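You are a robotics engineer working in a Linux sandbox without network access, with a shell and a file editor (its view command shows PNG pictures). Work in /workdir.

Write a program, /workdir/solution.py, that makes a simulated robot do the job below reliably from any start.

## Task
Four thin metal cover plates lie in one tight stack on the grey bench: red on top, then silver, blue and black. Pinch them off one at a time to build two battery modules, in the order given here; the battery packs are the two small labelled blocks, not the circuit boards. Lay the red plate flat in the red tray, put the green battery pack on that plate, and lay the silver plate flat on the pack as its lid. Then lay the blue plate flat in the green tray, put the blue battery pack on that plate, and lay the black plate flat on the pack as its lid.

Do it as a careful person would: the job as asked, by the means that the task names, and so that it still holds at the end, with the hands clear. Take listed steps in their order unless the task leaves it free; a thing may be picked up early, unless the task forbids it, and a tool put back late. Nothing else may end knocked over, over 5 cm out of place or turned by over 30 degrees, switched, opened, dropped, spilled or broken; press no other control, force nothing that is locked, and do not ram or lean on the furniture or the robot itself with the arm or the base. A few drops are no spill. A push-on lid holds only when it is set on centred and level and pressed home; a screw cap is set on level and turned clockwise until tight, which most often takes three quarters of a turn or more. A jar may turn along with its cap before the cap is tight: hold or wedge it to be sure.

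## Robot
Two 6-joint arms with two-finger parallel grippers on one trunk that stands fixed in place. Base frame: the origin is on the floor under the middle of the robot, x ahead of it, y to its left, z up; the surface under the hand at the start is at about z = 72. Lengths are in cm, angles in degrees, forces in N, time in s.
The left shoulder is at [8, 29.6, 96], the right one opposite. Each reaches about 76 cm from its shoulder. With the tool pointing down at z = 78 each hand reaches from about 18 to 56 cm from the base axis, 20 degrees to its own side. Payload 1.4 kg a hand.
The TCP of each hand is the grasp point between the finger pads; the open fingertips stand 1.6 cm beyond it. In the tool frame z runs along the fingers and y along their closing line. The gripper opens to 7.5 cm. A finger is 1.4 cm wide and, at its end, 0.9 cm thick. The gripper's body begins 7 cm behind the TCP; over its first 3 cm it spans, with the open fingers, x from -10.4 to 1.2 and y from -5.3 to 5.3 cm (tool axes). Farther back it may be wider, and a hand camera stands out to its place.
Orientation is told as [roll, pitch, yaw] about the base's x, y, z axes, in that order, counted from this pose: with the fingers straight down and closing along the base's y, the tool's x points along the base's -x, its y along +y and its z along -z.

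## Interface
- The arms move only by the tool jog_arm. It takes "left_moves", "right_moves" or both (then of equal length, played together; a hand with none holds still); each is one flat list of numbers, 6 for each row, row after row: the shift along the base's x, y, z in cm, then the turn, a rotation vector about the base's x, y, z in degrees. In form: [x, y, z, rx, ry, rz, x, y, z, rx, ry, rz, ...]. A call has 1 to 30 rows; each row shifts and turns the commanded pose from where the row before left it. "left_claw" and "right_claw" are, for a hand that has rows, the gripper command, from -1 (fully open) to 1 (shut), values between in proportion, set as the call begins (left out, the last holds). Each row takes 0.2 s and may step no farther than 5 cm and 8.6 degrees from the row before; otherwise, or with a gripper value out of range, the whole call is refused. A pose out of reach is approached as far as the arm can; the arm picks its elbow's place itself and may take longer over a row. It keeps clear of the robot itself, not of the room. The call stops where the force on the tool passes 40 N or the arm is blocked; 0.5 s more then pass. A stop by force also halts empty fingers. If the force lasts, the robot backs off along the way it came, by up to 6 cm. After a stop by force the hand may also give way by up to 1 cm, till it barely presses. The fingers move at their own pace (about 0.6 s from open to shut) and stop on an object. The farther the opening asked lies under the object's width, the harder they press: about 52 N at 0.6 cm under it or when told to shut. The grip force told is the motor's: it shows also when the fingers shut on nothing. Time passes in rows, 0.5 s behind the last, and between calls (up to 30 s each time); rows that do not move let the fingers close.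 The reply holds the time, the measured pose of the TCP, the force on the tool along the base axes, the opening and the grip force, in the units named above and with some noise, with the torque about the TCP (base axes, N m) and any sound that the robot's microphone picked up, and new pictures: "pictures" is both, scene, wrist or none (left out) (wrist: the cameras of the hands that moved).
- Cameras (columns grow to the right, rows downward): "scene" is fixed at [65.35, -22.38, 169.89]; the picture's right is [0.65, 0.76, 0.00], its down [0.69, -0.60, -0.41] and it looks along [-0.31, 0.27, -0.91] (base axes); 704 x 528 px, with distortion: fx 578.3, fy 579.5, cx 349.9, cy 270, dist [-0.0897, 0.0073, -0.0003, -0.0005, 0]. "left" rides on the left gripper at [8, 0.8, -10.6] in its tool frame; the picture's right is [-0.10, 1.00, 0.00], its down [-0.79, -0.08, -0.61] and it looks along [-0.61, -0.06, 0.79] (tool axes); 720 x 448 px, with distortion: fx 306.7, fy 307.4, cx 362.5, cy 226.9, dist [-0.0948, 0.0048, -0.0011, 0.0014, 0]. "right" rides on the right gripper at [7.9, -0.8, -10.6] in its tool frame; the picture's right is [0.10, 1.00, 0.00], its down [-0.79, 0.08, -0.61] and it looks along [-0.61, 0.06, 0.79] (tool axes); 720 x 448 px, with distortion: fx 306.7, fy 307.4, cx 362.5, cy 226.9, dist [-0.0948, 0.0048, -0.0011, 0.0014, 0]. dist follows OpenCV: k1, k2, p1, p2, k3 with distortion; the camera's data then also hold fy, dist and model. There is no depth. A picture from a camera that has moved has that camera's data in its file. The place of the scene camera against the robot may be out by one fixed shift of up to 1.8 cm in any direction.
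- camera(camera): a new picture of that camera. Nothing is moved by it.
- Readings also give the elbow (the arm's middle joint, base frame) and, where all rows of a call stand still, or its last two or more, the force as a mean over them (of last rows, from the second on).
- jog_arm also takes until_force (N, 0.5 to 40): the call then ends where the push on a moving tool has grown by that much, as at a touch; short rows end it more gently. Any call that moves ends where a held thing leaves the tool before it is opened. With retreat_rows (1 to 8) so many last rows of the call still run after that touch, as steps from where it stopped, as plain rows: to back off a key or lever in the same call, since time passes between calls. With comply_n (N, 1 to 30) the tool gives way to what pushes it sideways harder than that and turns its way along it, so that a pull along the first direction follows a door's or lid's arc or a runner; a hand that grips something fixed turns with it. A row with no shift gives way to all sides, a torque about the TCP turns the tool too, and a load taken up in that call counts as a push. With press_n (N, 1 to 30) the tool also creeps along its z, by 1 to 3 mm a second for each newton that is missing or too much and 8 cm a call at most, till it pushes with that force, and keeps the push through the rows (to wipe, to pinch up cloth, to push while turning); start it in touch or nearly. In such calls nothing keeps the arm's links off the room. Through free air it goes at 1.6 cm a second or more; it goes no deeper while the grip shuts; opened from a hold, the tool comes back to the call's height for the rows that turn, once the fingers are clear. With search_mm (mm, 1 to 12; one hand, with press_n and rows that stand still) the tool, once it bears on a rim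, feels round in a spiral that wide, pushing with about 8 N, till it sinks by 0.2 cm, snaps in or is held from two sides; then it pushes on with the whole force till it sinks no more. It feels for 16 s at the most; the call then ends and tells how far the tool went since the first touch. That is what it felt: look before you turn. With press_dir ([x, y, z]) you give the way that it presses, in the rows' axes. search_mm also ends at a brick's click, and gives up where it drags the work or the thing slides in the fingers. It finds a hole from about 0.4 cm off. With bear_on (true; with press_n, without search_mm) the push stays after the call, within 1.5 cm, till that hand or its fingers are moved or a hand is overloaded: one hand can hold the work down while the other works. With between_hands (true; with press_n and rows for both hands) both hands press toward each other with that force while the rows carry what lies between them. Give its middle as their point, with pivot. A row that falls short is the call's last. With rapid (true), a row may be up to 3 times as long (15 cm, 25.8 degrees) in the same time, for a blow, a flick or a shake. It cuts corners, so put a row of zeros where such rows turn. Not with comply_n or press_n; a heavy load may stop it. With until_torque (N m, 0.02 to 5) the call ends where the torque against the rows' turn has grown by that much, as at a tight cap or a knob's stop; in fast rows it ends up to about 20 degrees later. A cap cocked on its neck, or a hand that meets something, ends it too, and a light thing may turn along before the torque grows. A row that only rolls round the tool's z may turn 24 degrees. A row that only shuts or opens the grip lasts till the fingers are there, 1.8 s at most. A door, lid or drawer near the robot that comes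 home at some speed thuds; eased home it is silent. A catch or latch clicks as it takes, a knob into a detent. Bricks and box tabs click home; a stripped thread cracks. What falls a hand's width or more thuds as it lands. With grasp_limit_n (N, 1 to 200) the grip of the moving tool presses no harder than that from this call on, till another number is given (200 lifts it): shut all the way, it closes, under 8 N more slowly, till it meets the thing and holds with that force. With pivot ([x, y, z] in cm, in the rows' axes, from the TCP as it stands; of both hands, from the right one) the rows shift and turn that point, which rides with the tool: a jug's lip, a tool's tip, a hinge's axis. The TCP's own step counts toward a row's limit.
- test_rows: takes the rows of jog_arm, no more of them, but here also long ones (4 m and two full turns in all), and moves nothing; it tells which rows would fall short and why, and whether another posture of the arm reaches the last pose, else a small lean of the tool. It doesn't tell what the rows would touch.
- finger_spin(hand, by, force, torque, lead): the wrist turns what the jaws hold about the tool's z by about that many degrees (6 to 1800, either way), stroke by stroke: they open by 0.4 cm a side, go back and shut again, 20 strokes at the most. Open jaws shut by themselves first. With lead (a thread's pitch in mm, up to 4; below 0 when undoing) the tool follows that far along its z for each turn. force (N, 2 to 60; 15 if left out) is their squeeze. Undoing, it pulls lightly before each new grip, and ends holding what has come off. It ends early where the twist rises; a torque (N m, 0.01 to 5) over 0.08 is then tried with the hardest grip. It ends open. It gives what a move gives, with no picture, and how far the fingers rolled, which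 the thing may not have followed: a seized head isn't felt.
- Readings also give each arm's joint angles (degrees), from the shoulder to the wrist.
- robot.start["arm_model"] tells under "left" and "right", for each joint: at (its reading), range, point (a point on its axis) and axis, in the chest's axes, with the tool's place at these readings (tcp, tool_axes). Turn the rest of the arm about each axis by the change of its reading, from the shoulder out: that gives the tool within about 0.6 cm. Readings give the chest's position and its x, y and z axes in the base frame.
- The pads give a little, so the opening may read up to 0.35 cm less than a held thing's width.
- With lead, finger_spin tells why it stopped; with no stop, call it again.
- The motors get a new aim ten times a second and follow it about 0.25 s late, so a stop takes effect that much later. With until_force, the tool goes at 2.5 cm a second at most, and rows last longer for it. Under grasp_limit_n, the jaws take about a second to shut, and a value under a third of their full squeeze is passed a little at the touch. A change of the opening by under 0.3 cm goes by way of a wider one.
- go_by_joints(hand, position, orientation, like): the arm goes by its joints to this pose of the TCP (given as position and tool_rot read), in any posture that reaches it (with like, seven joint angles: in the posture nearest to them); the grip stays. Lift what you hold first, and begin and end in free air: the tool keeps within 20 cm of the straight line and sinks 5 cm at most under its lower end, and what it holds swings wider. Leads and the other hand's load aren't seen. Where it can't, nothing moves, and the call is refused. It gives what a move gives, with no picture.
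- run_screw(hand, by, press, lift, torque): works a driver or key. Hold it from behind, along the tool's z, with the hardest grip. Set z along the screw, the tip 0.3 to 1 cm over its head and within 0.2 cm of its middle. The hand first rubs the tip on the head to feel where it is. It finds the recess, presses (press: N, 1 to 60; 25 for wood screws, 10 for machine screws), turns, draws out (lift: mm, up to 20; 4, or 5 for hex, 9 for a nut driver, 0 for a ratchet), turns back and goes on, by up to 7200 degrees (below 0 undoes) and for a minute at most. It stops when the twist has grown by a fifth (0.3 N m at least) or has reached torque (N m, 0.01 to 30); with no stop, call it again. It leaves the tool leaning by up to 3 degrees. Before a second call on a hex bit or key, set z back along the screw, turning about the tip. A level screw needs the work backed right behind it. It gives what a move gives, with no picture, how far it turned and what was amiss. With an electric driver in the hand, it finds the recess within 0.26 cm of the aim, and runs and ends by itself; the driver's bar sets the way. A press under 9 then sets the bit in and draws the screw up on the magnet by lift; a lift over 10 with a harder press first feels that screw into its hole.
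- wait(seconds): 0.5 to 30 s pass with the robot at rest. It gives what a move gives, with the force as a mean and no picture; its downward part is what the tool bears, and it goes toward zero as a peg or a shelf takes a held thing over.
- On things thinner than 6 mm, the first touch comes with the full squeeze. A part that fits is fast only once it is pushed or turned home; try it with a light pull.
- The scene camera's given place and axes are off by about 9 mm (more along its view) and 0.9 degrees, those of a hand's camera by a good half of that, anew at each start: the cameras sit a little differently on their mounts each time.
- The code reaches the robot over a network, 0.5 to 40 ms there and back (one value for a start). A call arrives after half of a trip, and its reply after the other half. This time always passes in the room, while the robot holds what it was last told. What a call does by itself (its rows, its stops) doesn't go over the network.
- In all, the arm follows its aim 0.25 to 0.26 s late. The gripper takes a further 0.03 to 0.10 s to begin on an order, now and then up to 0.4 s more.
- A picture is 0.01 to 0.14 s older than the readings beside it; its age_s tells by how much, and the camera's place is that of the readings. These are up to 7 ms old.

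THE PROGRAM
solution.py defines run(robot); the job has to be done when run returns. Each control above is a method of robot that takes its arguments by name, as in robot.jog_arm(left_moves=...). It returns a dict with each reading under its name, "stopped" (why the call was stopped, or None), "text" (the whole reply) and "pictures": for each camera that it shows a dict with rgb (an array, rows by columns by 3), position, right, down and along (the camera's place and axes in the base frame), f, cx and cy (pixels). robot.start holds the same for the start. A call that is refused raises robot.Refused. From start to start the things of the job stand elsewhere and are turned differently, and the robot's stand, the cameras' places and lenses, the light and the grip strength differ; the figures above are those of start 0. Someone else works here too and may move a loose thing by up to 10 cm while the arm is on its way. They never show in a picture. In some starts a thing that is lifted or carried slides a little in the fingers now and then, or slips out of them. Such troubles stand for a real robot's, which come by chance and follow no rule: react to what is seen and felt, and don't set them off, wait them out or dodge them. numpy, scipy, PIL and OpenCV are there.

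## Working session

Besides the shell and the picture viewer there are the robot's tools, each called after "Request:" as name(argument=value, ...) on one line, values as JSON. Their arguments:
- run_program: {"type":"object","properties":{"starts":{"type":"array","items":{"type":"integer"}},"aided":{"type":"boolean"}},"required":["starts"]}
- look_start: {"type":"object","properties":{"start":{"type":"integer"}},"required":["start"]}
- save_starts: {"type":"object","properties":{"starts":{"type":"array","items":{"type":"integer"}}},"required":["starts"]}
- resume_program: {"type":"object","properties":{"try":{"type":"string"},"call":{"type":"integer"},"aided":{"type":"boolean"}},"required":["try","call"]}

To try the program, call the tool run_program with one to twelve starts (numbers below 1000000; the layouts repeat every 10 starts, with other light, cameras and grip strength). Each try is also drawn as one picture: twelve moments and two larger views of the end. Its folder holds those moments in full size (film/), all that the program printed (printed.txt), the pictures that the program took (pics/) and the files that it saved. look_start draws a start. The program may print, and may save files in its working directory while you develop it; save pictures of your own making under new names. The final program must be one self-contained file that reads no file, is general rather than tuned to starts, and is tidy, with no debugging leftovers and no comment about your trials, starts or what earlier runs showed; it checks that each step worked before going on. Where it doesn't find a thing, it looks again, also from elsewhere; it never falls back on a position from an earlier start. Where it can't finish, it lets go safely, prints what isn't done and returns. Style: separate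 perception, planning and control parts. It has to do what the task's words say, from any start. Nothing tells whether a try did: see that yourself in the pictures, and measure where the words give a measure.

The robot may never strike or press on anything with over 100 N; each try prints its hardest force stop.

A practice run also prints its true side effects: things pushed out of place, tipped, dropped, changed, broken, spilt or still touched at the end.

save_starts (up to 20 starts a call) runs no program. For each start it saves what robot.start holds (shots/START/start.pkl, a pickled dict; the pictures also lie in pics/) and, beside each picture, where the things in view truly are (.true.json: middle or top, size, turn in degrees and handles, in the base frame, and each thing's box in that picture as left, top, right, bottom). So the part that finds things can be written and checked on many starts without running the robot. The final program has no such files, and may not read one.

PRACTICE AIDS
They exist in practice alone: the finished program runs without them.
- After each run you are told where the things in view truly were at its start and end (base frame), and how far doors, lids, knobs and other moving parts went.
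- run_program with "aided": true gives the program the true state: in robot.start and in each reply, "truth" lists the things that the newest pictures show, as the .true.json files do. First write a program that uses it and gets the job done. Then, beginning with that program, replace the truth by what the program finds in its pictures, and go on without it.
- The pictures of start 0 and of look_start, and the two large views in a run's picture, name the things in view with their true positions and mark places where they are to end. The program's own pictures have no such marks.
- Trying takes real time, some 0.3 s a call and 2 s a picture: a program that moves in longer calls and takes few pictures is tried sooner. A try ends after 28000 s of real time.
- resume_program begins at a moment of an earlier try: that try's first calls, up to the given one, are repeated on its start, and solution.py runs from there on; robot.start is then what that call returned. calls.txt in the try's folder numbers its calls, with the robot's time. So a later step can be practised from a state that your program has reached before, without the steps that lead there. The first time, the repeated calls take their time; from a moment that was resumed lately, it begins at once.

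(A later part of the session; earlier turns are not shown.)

View /workdir/pics/m0.png

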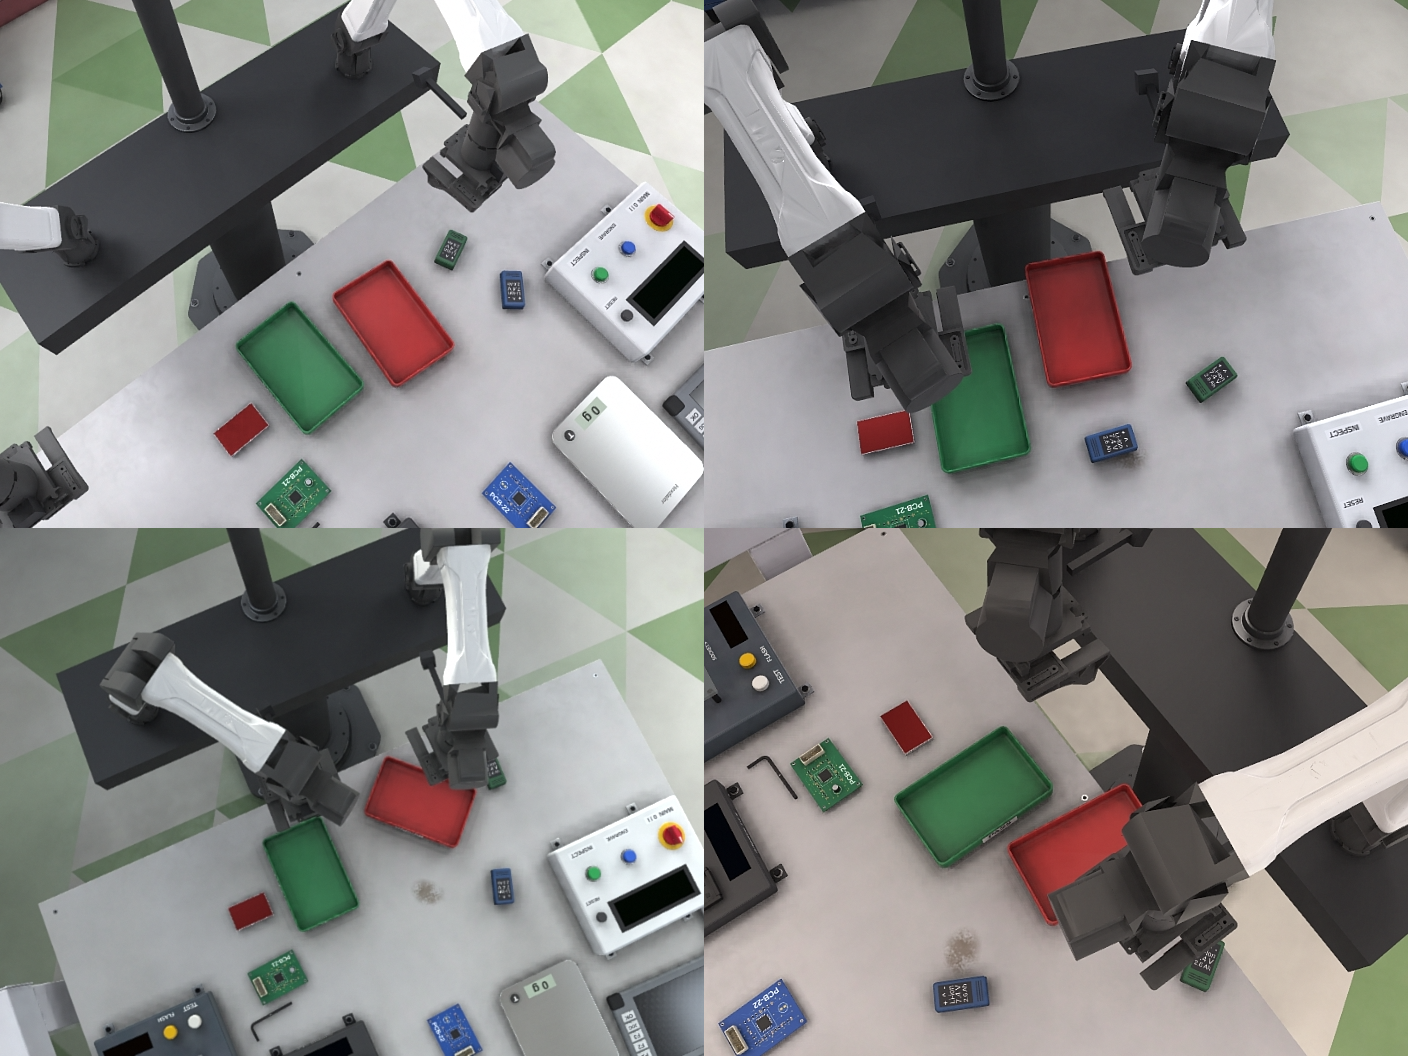

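View /workdir/pics/m4.png

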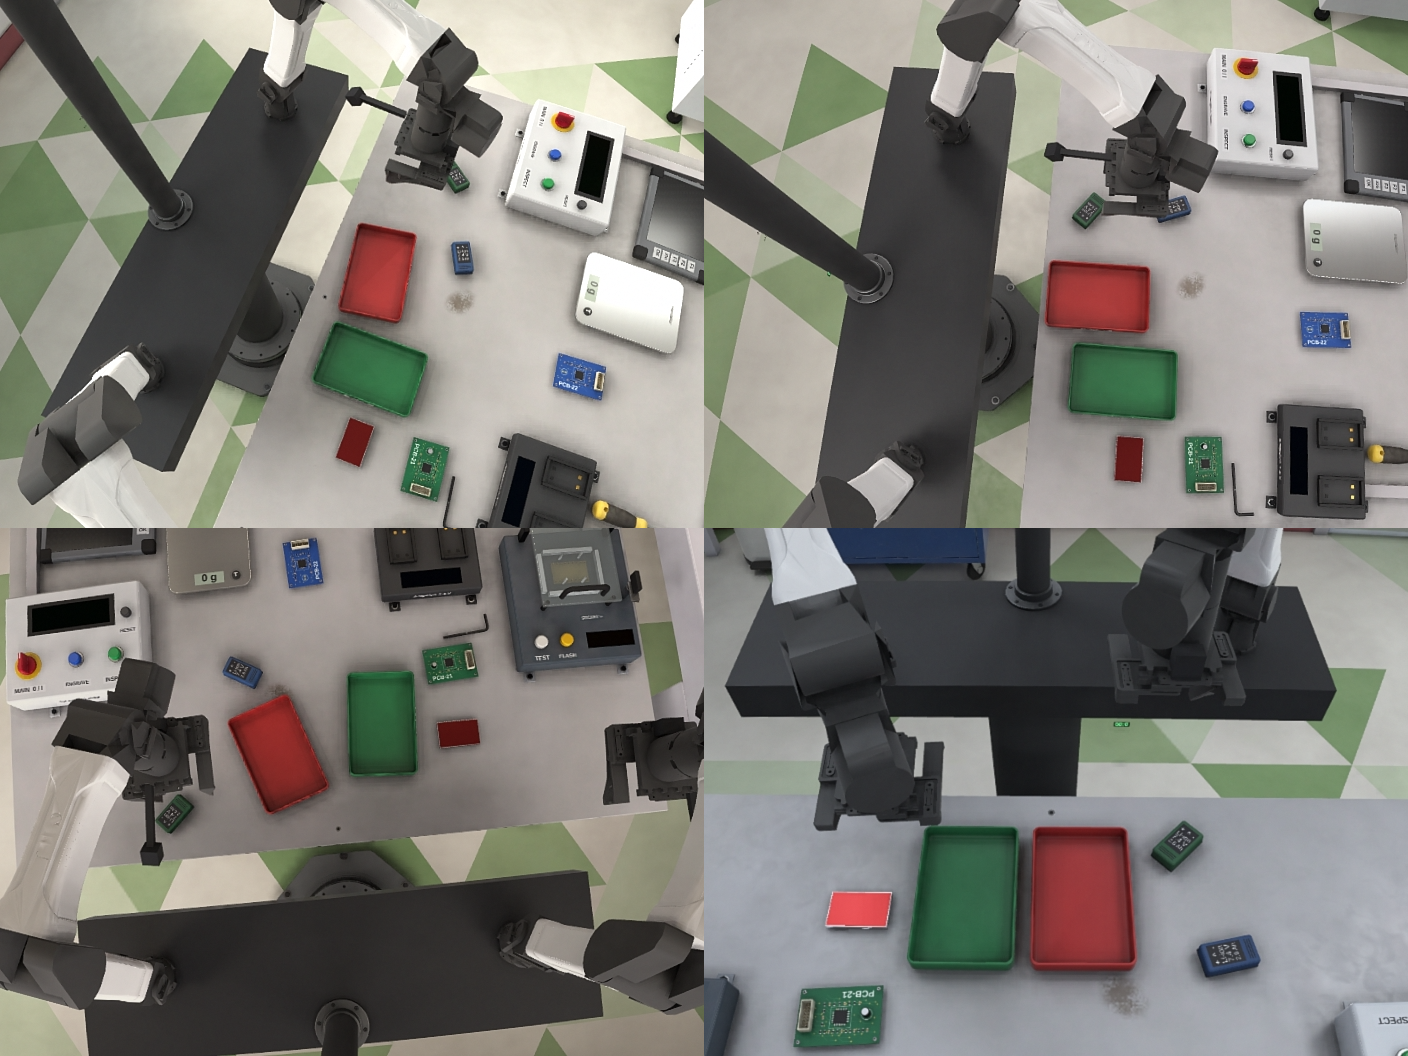

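View /workdir/pics/m8.png

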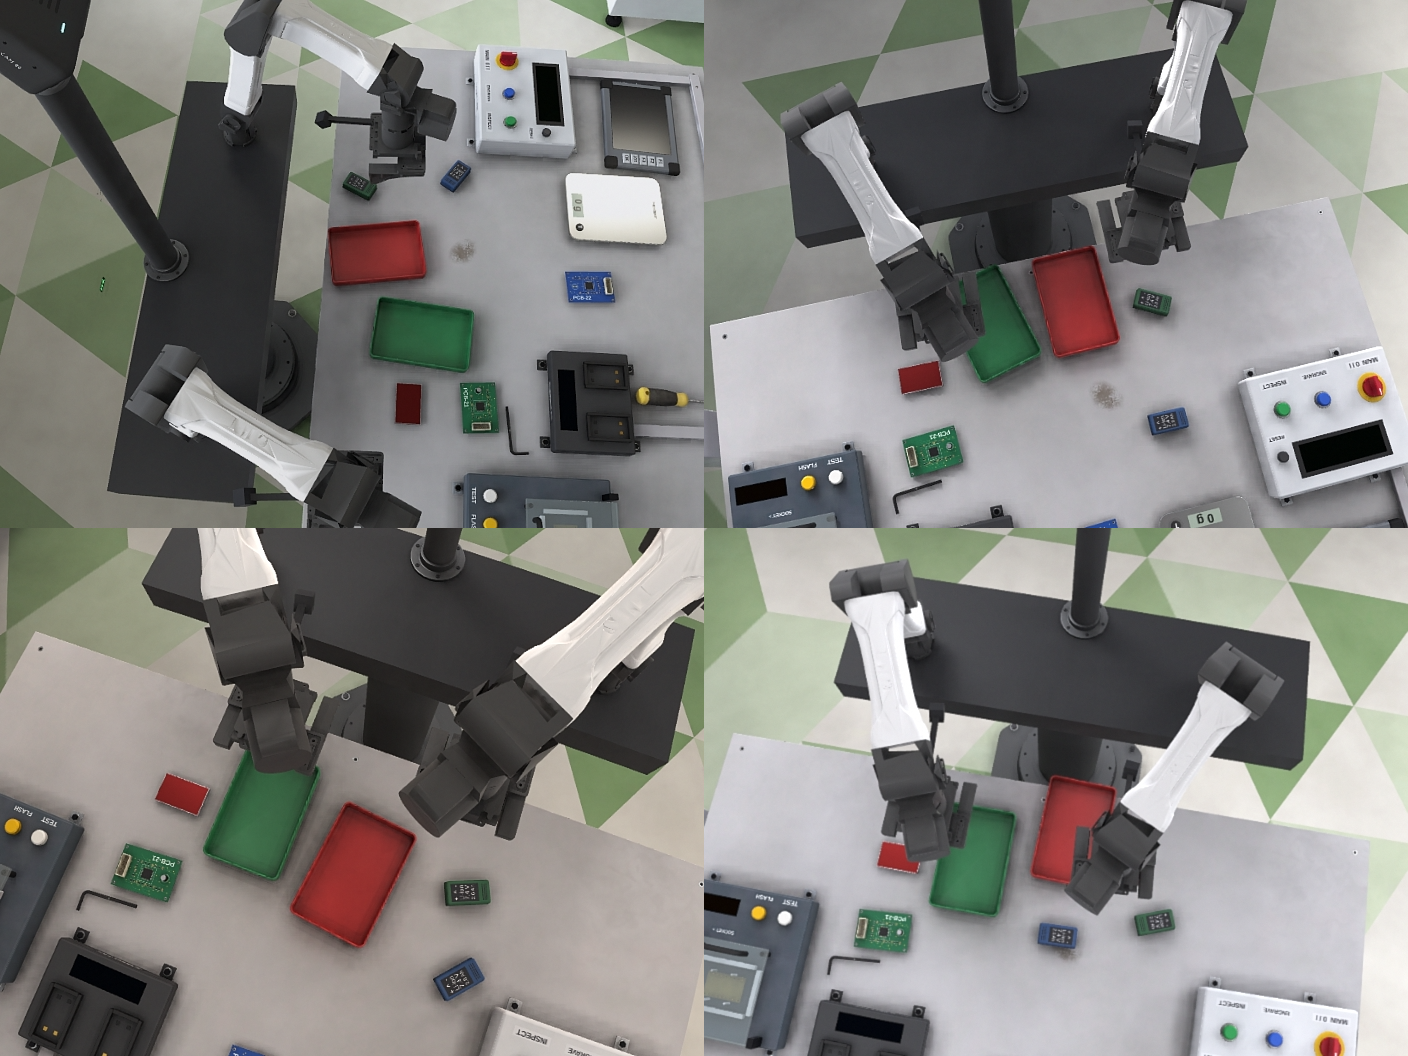

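```bash
cd /workdir; python3 -c "
import json,pickle,numpy as np,cv2
S=[pickle.load(open(f'shots/{s}/start.pkl','rb')) for s in range(20)]
ims=[S[s]['pictures']['right']['rgb'] for s in (0,1,7,9,11,19)]
m=np.vstack([np.hstack(ims[0:2]),np.hstack(ims[2:4]),np.hstack(ims[4:6])])
cv2.imwrite('pics/r.png',m[:,:,::-1])
for s in range(20):
    st=S[s]
    for h in ('left','right'):
        p=st['pictures'][h]; R=np.array(st['arm_model'][h]['tool_axes'])
        print(s,h,np.round(R@(p['position']-np.array(st[h+'_position'])),2),np.round(R@p['along'],3),np.round(R@p['right'],3),p['f'],p['fy'],p['cx'],p['cy'],p['dist'],st[h+'_opening'])
"
```

```text
0 left [  7.96   0.78 -10.59] [-0.609 -0.06   0.791] [-0.098  0.995 -0.   ] 306.7 307.4 362.5 226.9 [-0.0948  0.0048 -0.0011  0.0014  0.    ] 7.53
0 right [  7.88  -0.78 -10.7 ] [-0.609  0.059  0.791] [ 0.097  0.995 -0.   ] 306.7 307.4 362.5 226.9 [-0.0948  0.0048 -0.0011  0.0014  0.    ] 7.48
1 left [  7.95   0.72 -10.53] [-0.609 -0.059  0.791] [-0.098  0.995 -0.001] 306.7 307.4 362.5 226.9 [-0.0948  0.0048 -0.0011  0.0014  0.    ] 7.5
1 right [  7.93  -0.66 -10.7 ] [-0.609  0.06   0.791] [ 0.097  0.995 -0.001] 306.7 307.4 362.5 226.9 [-0.0948  0.0048 -0.0011  0.0014  0.    ] 7.52
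2 left [  7.95   0.84 -10.55] [-0.61 -0.06  0.79] [-0.097  0.995 -0.   ] 306.7 307.4 362.5 226.9 [-0.0948  0.0048 -0.0011  0.0014  0.    ] 7.48
2 right [  7.92  -0.87 -10.68] [-0.61  0.06  0.79] [0.098 0.995 0.   ] 306.7 307.4 362.5 226.9 [-0.0948  0.0048 -0.0011  0.0014  0.    ] 7.49
3 left [  7.97   0.83 -10.55] [-0.609 -0.058  0.791] [-0.096  0.995 -0.001] 306.7 307.4 362.5 226.9 [-0.0948  0.0048 -0.0011  0.0014  0.    ] 7.51
3 right [  8.23  -0.9  -10.48] [-0.609  0.062  0.791] [ 0.099  0.995 -0.001] 306.7 307.4 362.5 226.9 [-0.0948  0.0048 -0.0011  0.0014  0.    ] 7.51
4 left [  7.99   0.81 -10.56] [-0.61  -0.059  0.791] [-0.098  0.995 -0.001] 306.7 307.4 362.5 226.9 [-0.0948  0.0048 -0.0011  0.0014  0.    ] 7.51
4 right [  7.92  -0.87 -10.7 ] [-0.61  0.06  0.79] [ 0.097  0.995 -0.001] 306.7 307.4 362.5 226.9 [-0.0948  0.0048 -0.0011  0.0014  0.    ] 7.52
5 left [  7.91   0.76 -10.53] [-0.609 -0.06   0.791] [-0.098  0.995  0.   ] 306.7 307.4 362.5 226.9 [-0.0948  0.0048 -0.0011  0.0014  0.    ] 7.49
5 right [  8.01  -0.66 -10.68] [-0.609  0.059  0.791] [0.097 0.995 0.   ] 306.7 307.4 362.5 226.9 [-0.0948  0.0048 -0.0011  0.0014  0.    ] 7.47
6 left [  7.98   0.71 -10.53] [-0.608 -0.058  0.792] [-0.096  0.995 -0.   ] 306.7 307.4 362.5 226.9 [-0.0948  0.0048 -0.0011  0.0014  0.    ] 7.49
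6 right [  7.88  -0.66 -10.68] [-0.608  0.061  0.792] [ 0.099  0.995 -0.001] 306.7 307.4 362.5 226.9 [-0.0948  0.0048 -0.0011  0.0014  0.    ] 7.49
7 left [  7.98   0.8  -10.57] [-0.608 -0.06   0.792] [-0.098  0.995  0.   ] 306.7 307.4 362.5 226.9 [-0.0948  0.0048 -0.0011  0.0014  0.    ] 7.5
7 right [  7.92  -0.87 -10.68] [-0.608  0.06   0.792] [0.097 0.995 0.   ] 306.7 307.4 362.5 226.9 [-0.0948  0.0048 -0.0011  0.0014  0.    ] 7.51
8 left [  7.92   0.82 -10.54] [-0.609 -0.06   0.791] [-0.097  0.995  0.001] 306.7 307.4 362.5 226.9 [-0.0948  0.0048 -0.0011  0.0014  0.    ] 7.5
8 right [  8.01  -0.85 -10.66] [-0.609  0.059  0.791] [0.098 0.995 0.001] 306.7 307.4 362.5 226.9 [-0.0948  0.0048 -0.0011  0.0014  0.    ] 7.48
9 left [  8.11   0.76 -10.44] [-0.608 -0.06   0.791] [-0.098  0.995  0.001] 306.7 307.4 362.5 226.9 [-0.0948  0.0048 -0.0011  0.0014  0.    ] 7.52
9 right [  7.99  -0.69 -10.68] [-0.608  0.059  0.792] [0.097 0.995 0.001] 306.7 307.4 362.5 226.9 [-0.0948  0.0048 -0.0011  0.0014  0.    ] 7.51
10 left [  7.92   0.78 -10.54] [-0.608 -0.06   0.792] [-0.098  0.995 -0.   ] 306.7 307.4 362.5 226.9 [-0.0948  0.0048 -0.0011  0.0014  0.    ] 7.52
10 right [  8.06  -0.79 -10.69] [-0.608  0.06   0.792] [ 0.097  0.995 -0.   ] 306.7 307.4 362.5 226.9 [-0.0948  0.0048 -0.0011  0.0014  0.    ] 7.5
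11 left [  7.9    0.77 -10.55] [-0.609 -0.058  0.791] [-0.095  0.995 -0.001] 306.7 307.4 362.5 226.9 [-0.0948  0.0048 -0.0011  0.0014  0.    ] 7.52
11 right [  8.05  -0.72 -10.7 ] [-0.609  0.061  0.79 ] [ 0.099  0.995 -0.001] 306.7 307.4 362.5 226.9 [-0.0948  0.0048 -0.0011  0.0014  0.    ] 7.5
12 left [ 7.39  0.66 -9.83] [-0.608 -0.06   0.792] [-0.097  0.995  0.001] 306.7 307.4 362.5 226.9 [-0.0948  0.0048 -0.0011  0.0014  0.    ] 7.51
12 right [  7.87  -0.69 -10.71] [-0.607  0.059  0.792] [0.098 0.995 0.   ] 306.7 307.4 362.5 226.9 [-0.0948  0.0048 -0.0011  0.0014  0.    ] 7.5
13 left [  7.6    0.72 -10.17] [-0.609 -0.058  0.791] [-0.096  0.995  0.   ] 306.7 307.4 362.5 226.9 [-0.0948  0.0048 -0.0011  0.0014  0.    ] 7.5
13 right [  7.99  -0.69 -10.68] [-0.609  0.061  0.791] [ 0.099  0.995 -0.   ] 306.7 307.4 362.5 226.9 [-0.0948  0.0048 -0.0011  0.0014  0.    ] 7.51
14 left [  7.91   0.81 -10.56] [-0.609 -0.06   0.791] [-0.097  0.995  0.001] 306.7 307.4 362.5 226.9 [-0.0948  0.0048 -0.0011  0.0014  0.    ] 7.51
14 right [  8.05  -0.75 -10.68] [-0.61   0.059  0.791] [0.098 0.995 0.001] 306.7 307.4 362.5 226.9 [-0.0948  0.0048 -0.0011  0.0014  0.    ] 7.51
15 left [  7.88   0.79 -10.57] [-0.609 -0.062  0.791] [-0.1    0.995  0.001] 306.7 307.4 362.5 226.9 [-0.0948  0.0048 -0.0011  0.0014  0.    ] 7.5
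15 right [  8.04  -0.72 -10.69] [-0.609  0.058  0.791] [0.095 0.995 0.001] 306.7 307.4 362.5 226.9 [-0.0948  0.0048 -0.0011  0.0014  0.    ] 7.48
16 left [  8.     0.82 -10.53] [-0.608 -0.06   0.791] [-0.098  0.995  0.001] 306.7 307.4 362.5 226.9 [-0.0948  0.0048 -0.0011  0.0014  0.    ] 7.49
16 right [  7.88  -0.85 -10.68] [-0.609  0.059  0.791] [0.097 0.995 0.001] 306.7 307.4 362.5 226.9 [-0.0948  0.0048 -0.0011  0.0014  0.    ] 7.48
17 left [  7.99   0.77 -10.54] [-0.609 -0.06   0.791] [-0.096  0.995  0.001] 306.7 307.4 362.5 226.9 [-0.0948  0.0048 -0.0011  0.0014  0.    ] 7.5
17 right [  7.82  -0.78 -10.67] [-0.609  0.06   0.791] [0.098 0.995 0.001] 306.7 307.4 362.5 226.9 [-0.0948  0.0048 -0.0011  0.0014  0.    ] 7.5
18 left [  7.91   0.77 -10.56] [-0.61  -0.062  0.79 ] [-0.098  0.995  0.002] 306.7 307.4 362.5 226.9 [-0.0948  0.0048 -0.0011  0.0014  0.    ] 7.52
18 right [  8.02  -0.72 -10.65] [-0.61   0.058  0.79 ] [0.097 0.995 0.002] 306.7 307.4 362.5 226.9 [-0.0948  0.0048 -0.0011  0.0014  0.    ] 7.52
19 left [  7.97   0.85 -10.52] [-0.609 -0.059  0.791] [-0.097  0.995 -0.   ] 306.7 307.4 362.5 226.9 [-0.0948  0.0048 -0.0011  0.0014  0.    ] 7.51
19 right [  7.98  -0.88 -10.7 ] [-0.609  0.06   0.791] [ 0.098  0.995 -0.   ] 306.7 307.4 362.5 226.9 [-0.0948  0.0048 -0.0011  0.0014  0.    ] 7.48
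```

View /workdir/pics/r.png

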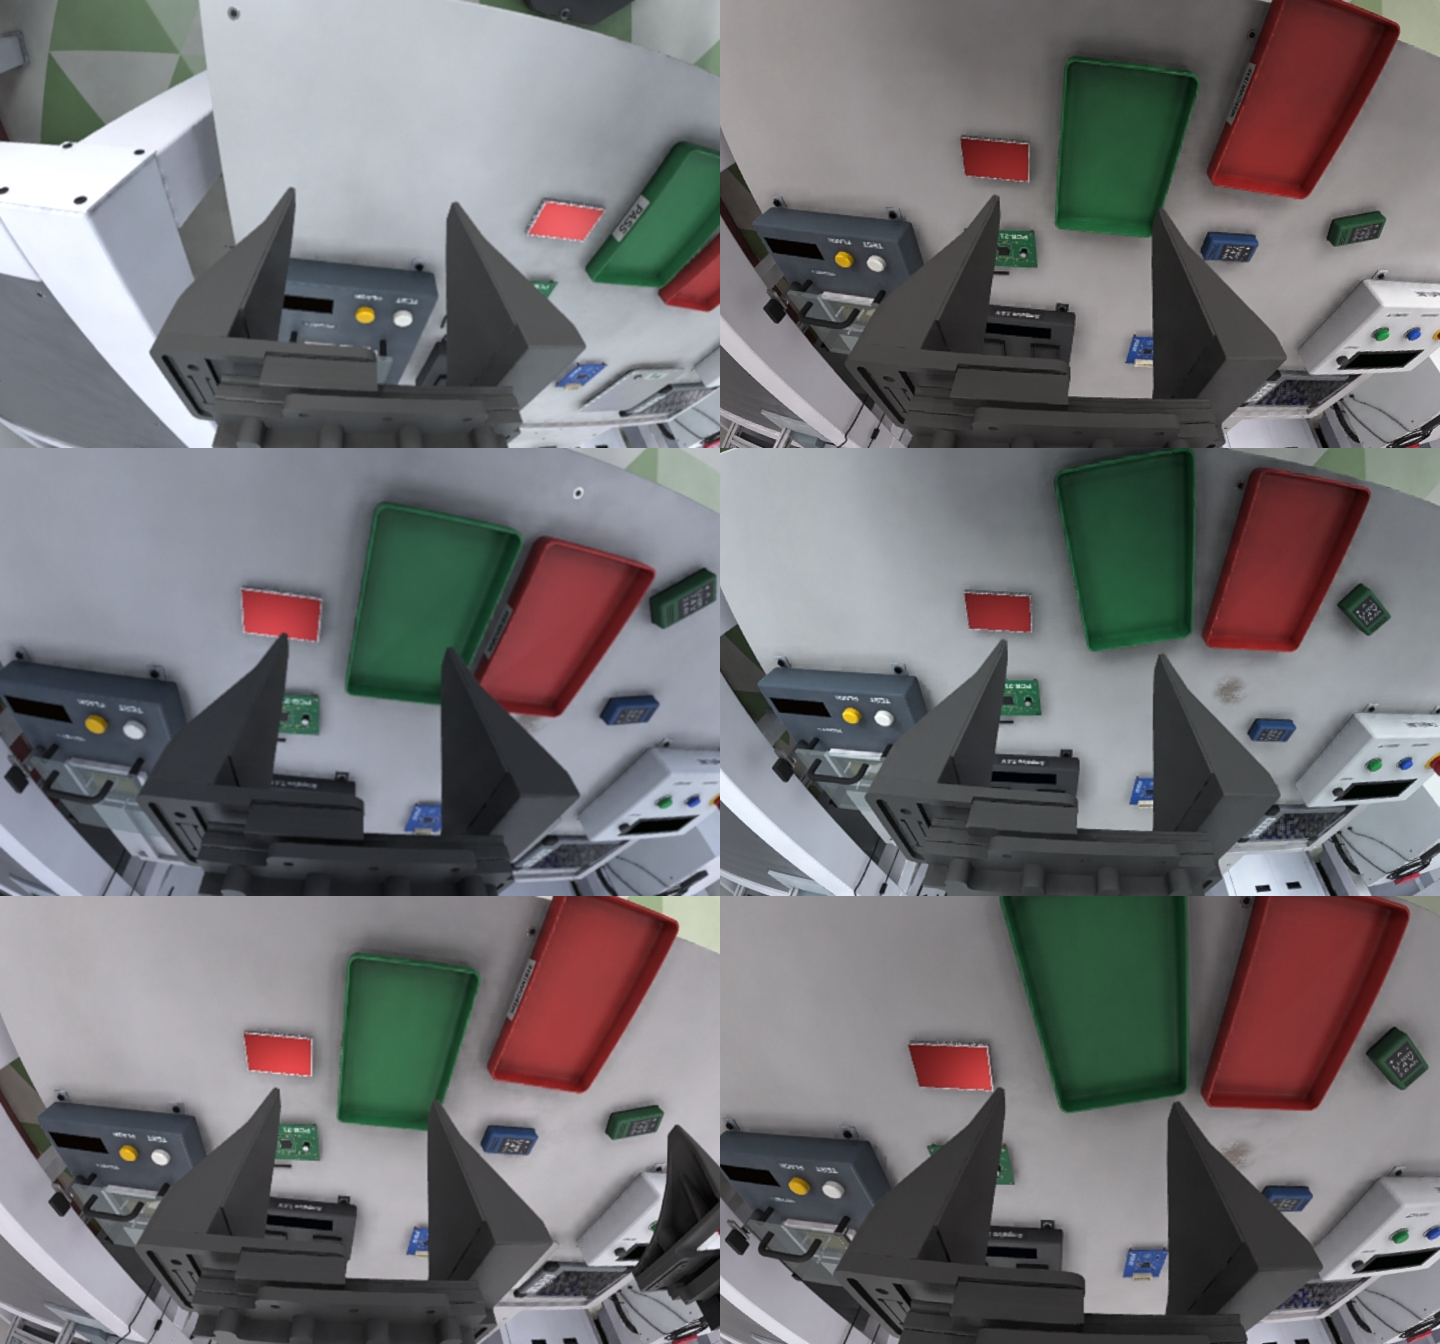

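```bash
mkdir -p /workdir/dev; cd /workdir/dev; cat > xlib.py <<'EOF'
import numpy as np, pickle, cv2, time
from scipy.spatial.transform import Rotation as Rot
R0=np.diag([-1.,1.,-1.])
def rot_of(rpy): return Rot.from_euler('xyz',rpy,degrees=True).as_matrix()@R0
def rpy_of(R): return Rot.from_matrix(R@R0).as_euler('xyz',degrees=True)
def grip_rot(yaw,lean=0,roll=0): return rot_of([roll,-lean,yaw])
class X:
    def __init__(s,robot):
        s.r=robot; s.last=robot.start; s.log=[('start',{},robot.start)]
        s.cmd={h:(np.array(robot.start[h+'_position']),rot_of(robot.start[h+'_tool_rot'])) for h in ('left','right')}
    def call(s,name,tag='',**k):
        o=getattr(s.r,name)(**k)
        s.log.append((tag,dict(k,name=name,cmd={h:(v[0].copy(),v[1].copy()) for h,v in s.cmd.items()}),o))
        if 'right_position' in o: s.last=o
        return o
    def pose(s,h): return np.array(s.last[h+'_position']),rot_of(s.last[h+'_tool_rot'])
    def show(s,h,tag=''):
        o=s.last
        print(len(s.log)-1,tag,'t',o['time_s'],'cmd',np.round(s.cmd[h][0],2),np.round(rpy_of(s.cmd[h][1]),1),'pos',o[h+'_position'],o[h+'_tool_rot'],'F',o[h+'_contact_force'],'op',o[h+'_opening'],o[h+'_grasp_force'],o['stopped'] or '')
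    def to(s,h,p=None,R=None,step=3.,rstep=7.,hold=0,claw=None,tag='',n=None,show=True,**k):
        p0,R0_=s.cmd[h]
        p=p0 if p is None else np.array(p,float); R=R0_ if R is None else R
        d=p-p0; w=Rot.from_matrix(R@R0_.T).as_rotvec(degrees=True)
        n=n or int(max(1,np.ceil(np.linalg.norm(d)/step),np.ceil(np.linalg.norm(w)/rstep)))
        rows=list(np.r_[d,w]/n)*n+[0.]*6*hold
        s.cmd[h]=(p,R)
        k[h+'_moves']=[float(v) for v in rows]
        if claw is not None: k[h+'_claw']=float(claw)
        o=s.call('jog_arm',tag,**k)
        if show: s.show(h,tag)
        return o
    def by(s,h,d,**k): return s.to(h,s.cmd[h][0]+np.array(d,float),**k)
    def settle(s,h,p,R,it=3,**k):
        for i in range(it):
            q,Q=s.pose(h)
            s.to(h,s.cmd[h][0]+np.array(p)-q,R@Q.T@s.cmd[h][1],hold=1,**k)
    def save(s): pickle.dump(s.log,open('log.pkl','wb'))
def claw(op): return 1-2*op/7.5
EOF
cat > e1.py <<'EOF'
def run(robot):
    x=X(robot); h='right'
    try:
        x.to(h,[44,-27,88],grip_rot(90),hold=2,pictures='wrist',tag='above')
        print(x.last['text'])
        x.to(h,hold=2,tag='still')
        x.to(h,hold=2,tag='still')
        x.to(h,[44,-27,80],hold=2,pictures='wrist',tag='lower')
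        x.settle(h,[44,-27,78],grip_rot(90),it=4)
        x.to(h,pictures='wrist',tag='78')
        for i in range(14): x.by(h,[0,0,-0.1],tag='small')
        for i in range(10): x.by(h,[0,0,0.1],tag='small up')
        for i in range(8): x.by(h,[0.1,0,0],tag='small x')
        for i in range(8): x.by(h,[0,0.1,0],tag='small y')
        x.settle(h,[44,-27,76.5],grip_rot(90),it=4)
        x.to(h,pictures='both',tag='76.5')
        x.to(h,claw=claw(3.0),hold=3,pictures='wrist',tag='narrow')
        for i in range(18): x.by(h,[0,0,-0.2],tag='down',pictures='wrist' if i%3==2 else 'none')
        print(x.last['text'])
        x.by(h,[0,0,6],pictures='both')
    finally:
        x.save()
EOF
cat xlib.py e1.py > ../solution.py
```

```text
(no output)
```

Request:
run_program(starts=[0], aided=true)

```text
start 0: the program ran to its end; ended at 61 s after 74 calls; force stops 0; side effects: none; picture: runs/002_start0/film.png
truly, at the start (base frame, cm): aluminium plate middle [44.0, -27.0, 72.7], turned -90.0 degrees; red rework tray middle [46.4, 4.5, 73.2], turned 173.0 degrees; battery pack middle [43.0, 22.5, 73.1], turned -158.0 degrees; aluminium plate middle [44.0, -27.0, 72.5], turned -90.0 degrees; aluminium plate middle [44.0, -27.0, 72.3], turned -90.0 degrees; green pass tray middle [42.0, -13.0, 73.2], turned 0.0 degrees; battery pack middle [56.1, 25.4, 73.1], turned -132.0 degrees; aluminium plate middle [44.0, -27.0, 72.1], turned -90.0 degrees; flash button middle [59.2, -49.0, 77.2], slid to -0.0 (shut 0.0, open 0.4); test button middle [59.2, -44.0, 77.2], slid to -0.0 (shut 0.0, open 0.4); inspect button middle [65.0, 37.0, 78.7], slid to -0.0 (shut 0.0, open 0.4); tester lid clamp middle [67.1, -61.8, 81.7], turned to 90.0 degrees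 (shut 0.0, open 90.0); circuit board middle [58.0, -27.0, 72.9], turned -86.0 degrees; engrave button middle [65.0, 45.0, 78.7], slid to -0.0 (shut 0.0, open 0.4); tester lid middle [72.8, -52.0, 80.0], turned to -0.0 degrees (shut 0.0, open 100.0); hex key middle [65.5, -31.0, 72.2], turned -85.0 degrees
truly, at the end (base frame, cm): aluminium plate middle [43.9, -27.0, 72.7], turned -89.0 degrees; red rework tray middle [46.4, 4.5, 73.2], turned 173.0 degrees; battery pack middle [43.0, 22.5, 73.1], turned -158.0 degrees; aluminium plate middle [44.0, -27.0, 72.5], turned -90.0 degrees; aluminium plate middle [44.0, -27.0, 72.3], turned -90.0 degrees; green pass tray middle [42.0, -13.0, 73.2], turned 0.0 degrees; battery pack middle [56.1, 25.4, 73.1], turned -132.0 degrees; aluminium plate middle [44.0, -27.0, 72.1], turned -90.0 degrees; circuit board middle [58.0, -27.0, 72.9], turned -86.0 degrees; hex key middle [65.5, -31.0, 72.2], turned -85.0 degrees; test button middle [59.2, -44.0, 77.2], slid to -0.0 (shut 0.0, open 0.4); flash button middle [59.2, -49.0, 77.2], slid to -0.0 (shut 0.0, open 0.4); inspect button middle [65.0, 37.0, 78.7], slid to -0.0 (shut 0.0, open 0.4); tester lid middle [72.8, -52.0, 80.0], turned to -0.0 degrees (shut 0.0, open 100.0); sprung pin bed middle [73.0, -52.0, 76.8], slid to -0.0 (shut 0.0, open 0.1); engrave button middle [65.0, 45.0, 78.7], slid to -0.0 (shut 0.0, open 0.4)
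truly, parts that move: flash button slides from 0 (shut) to 4 (open) mm: -0 at the start, -0 to -0 on the way, -0 at the end; test button slides from 0 (shut) to 4 (open) mm: -0 at the start, -0 to -0 on the way, -0 at the end; inspect button slides from 0 (shut) to 4 (open) mm: -0 at the start, -0 to -0 on the way, -0 at the end; tester lid clamp turns from 0 (shut) to 90 (open) degrees: 90 at the start, 90 to 90 on the way, 90 at the end; engrave button slides from 0 (shut) to 4 (open) mm: -0 at the start, -0 to -0 on the way, -0 at the end; tester lid turns from 0 (shut) to 100 (open) degrees: -0 at the start, -0 to -0 on the way, -0 at the end; sprung pin bed slides from 0 (shut) to 1 (open) mm: -0 at the start, -0 to -0 on the way, -0 at the end
.85 -27.13  74.73] [ 0.7  0.2 90.1] pos [44.19, -27.02, 75.26] [0.0, 0.0, 90.2] F [0.6, 0.7, 1.4] op 3.03 0.0 
63 down t 52.8 cmd [ 43.85 -27.13  74.53] [ 0.7  0.2 90.1] pos [44.18, -26.99, 75.07] [-0.1, 0.0, 90.2] F [-0.1, -0.2, 1.7] op 3.03 0.0 
64 down t 53.6 cmd [ 43.85 -27.13  74.33] [ 0.7  0.2 90.1] pos [44.2, -27.01, 74.89] [0.0, 0.0, 90.2] F [-0.4, 1.1, 1.9] op 3.03 0.1 
65 down t 54.3 cmd [ 43.85 -27.13  74.13] [ 0.7  0.2 90.1] pos [44.21, -27.01, 74.72] [-0.1, 0.0, 90.2] F [-0.7, -0.9, 1.8] op 3.03 0.1 
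66 down t 55.0 cmd [ 43.85 -27.13  73.93] [ 0.7  0.2 90.1] pos [44.12, -27.06, 74.53] [0.0, 0.0, 90.1] F [0.5, 0.4, 1.4] op 3.03 0.0 
67 down t 55.8 cmd [ 43.85 -27.13  73.73] [ 0.7  0.2 90.1] pos [44.13, -27.03, 74.32] [0.0, 0.0, 90.2] F [0.3, 0.6, 2.1] op 3.03 0.2 
68 down t 56.5 cmd [ 43.85 -27.13  73.53] [ 0.7  0.2 90.1] pos [44.14, -27.02, 74.2] [-0.1, 0.0, 90.2] F [-0.8, -0.4, 2.4] op 3.03 0.2 
69 down t 57.2 cmd [ 43.85 -27.13  73.33] [ 0.7  0.2 90.1] pos [44.14, -27.0, 74.18] [-0.1, 0.0, 90.2] F [-1.4, -0.1, 3.9] op 3.03 0.1 
70 down t 58.0 cmd [ 43.85 -27.13  73.13] [ 0.7  0.2 90.1] pos [44.14, -27.01, 74.17] [-0.1, 0.0, 90.2] F [-2.0, -0.8, 5.6] op 3.03 0.4 
71 down t 58.7 cmd [ 43.85 -27.13  72.93] [ 0.7  0.2 90.1] pos [44.16, -27.02, 74.15] [-0.1, 0.0, 90.2] F [-3.3, 0.1, 6.5] op 3.03 0.5 
72 down t 59.4 cmd [ 43.85 -27.13  72.73] [ 0.7  0.2 90.1] pos [44.17, -27.04, 74.15] [0.0, 0.1, 90.2] F [-4.3, -0.5, 7.1] op 3.03 0.7 
73 down t 60.1 cmd [ 43.85 -27.13  72.53] [ 0.7  0.2 90.1] pos [44.17, -27.03, 74.16] [0.0, 0.1, 90.2] F [-1.5, -0.2, 8.1] op 3.03 0.8 
time_s: 60.1
left_position: [37.4, 22.31, 94.67]
left_tool_rot: [0.2, -0.7, 0.0]
left_contact_force: [-0.5, 0.9, -0.1]
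left_wrist_torque: [0.02, 0.0, 0.01]
left_opening: 7.53
left_grasp_force: 0.1
left_joint angles: [12.3, 20.4, 0.0, 87.9, 71.1, 90.3, 12.3]
left_elbow: [17.13, 27.73, 120.75]
right_position: [44.17, -27.03, 74.16]
right_tool_rot: [0.0, 0.1, 90.2]
right_contact_force: [-1.5, -0.2, 8.1]
right_wrist_torque: [0.05, 0.13, 0.01]
right_opening: 3.03
right_grasp_force: 0.8
right_joint angles: [10.9, 43.6, 0.0, 102.4, 34.1, 90.1, -79.2]
right_elbow: [25.67, -26.45, 115.12]
right joints allow a turn about the tool's z of: [200.0, -30.0]
chest position: [0.0, 0.01, 96.0]
chest axes: [[1.0, 0.0, 0.0001], [0.0, 1.0, -0.0001], [-0.0001, 0.0001, 1.0]]
74  t 61.1 cmd [ 43.85 -27.13  78.53] [ 0.7  0.2 90.1] pos [43.58, -27.18, 78.08] [1.3, 0.3, 90.2] F [-2.2, -0.3, -1.2] op 3.03 0.1
```

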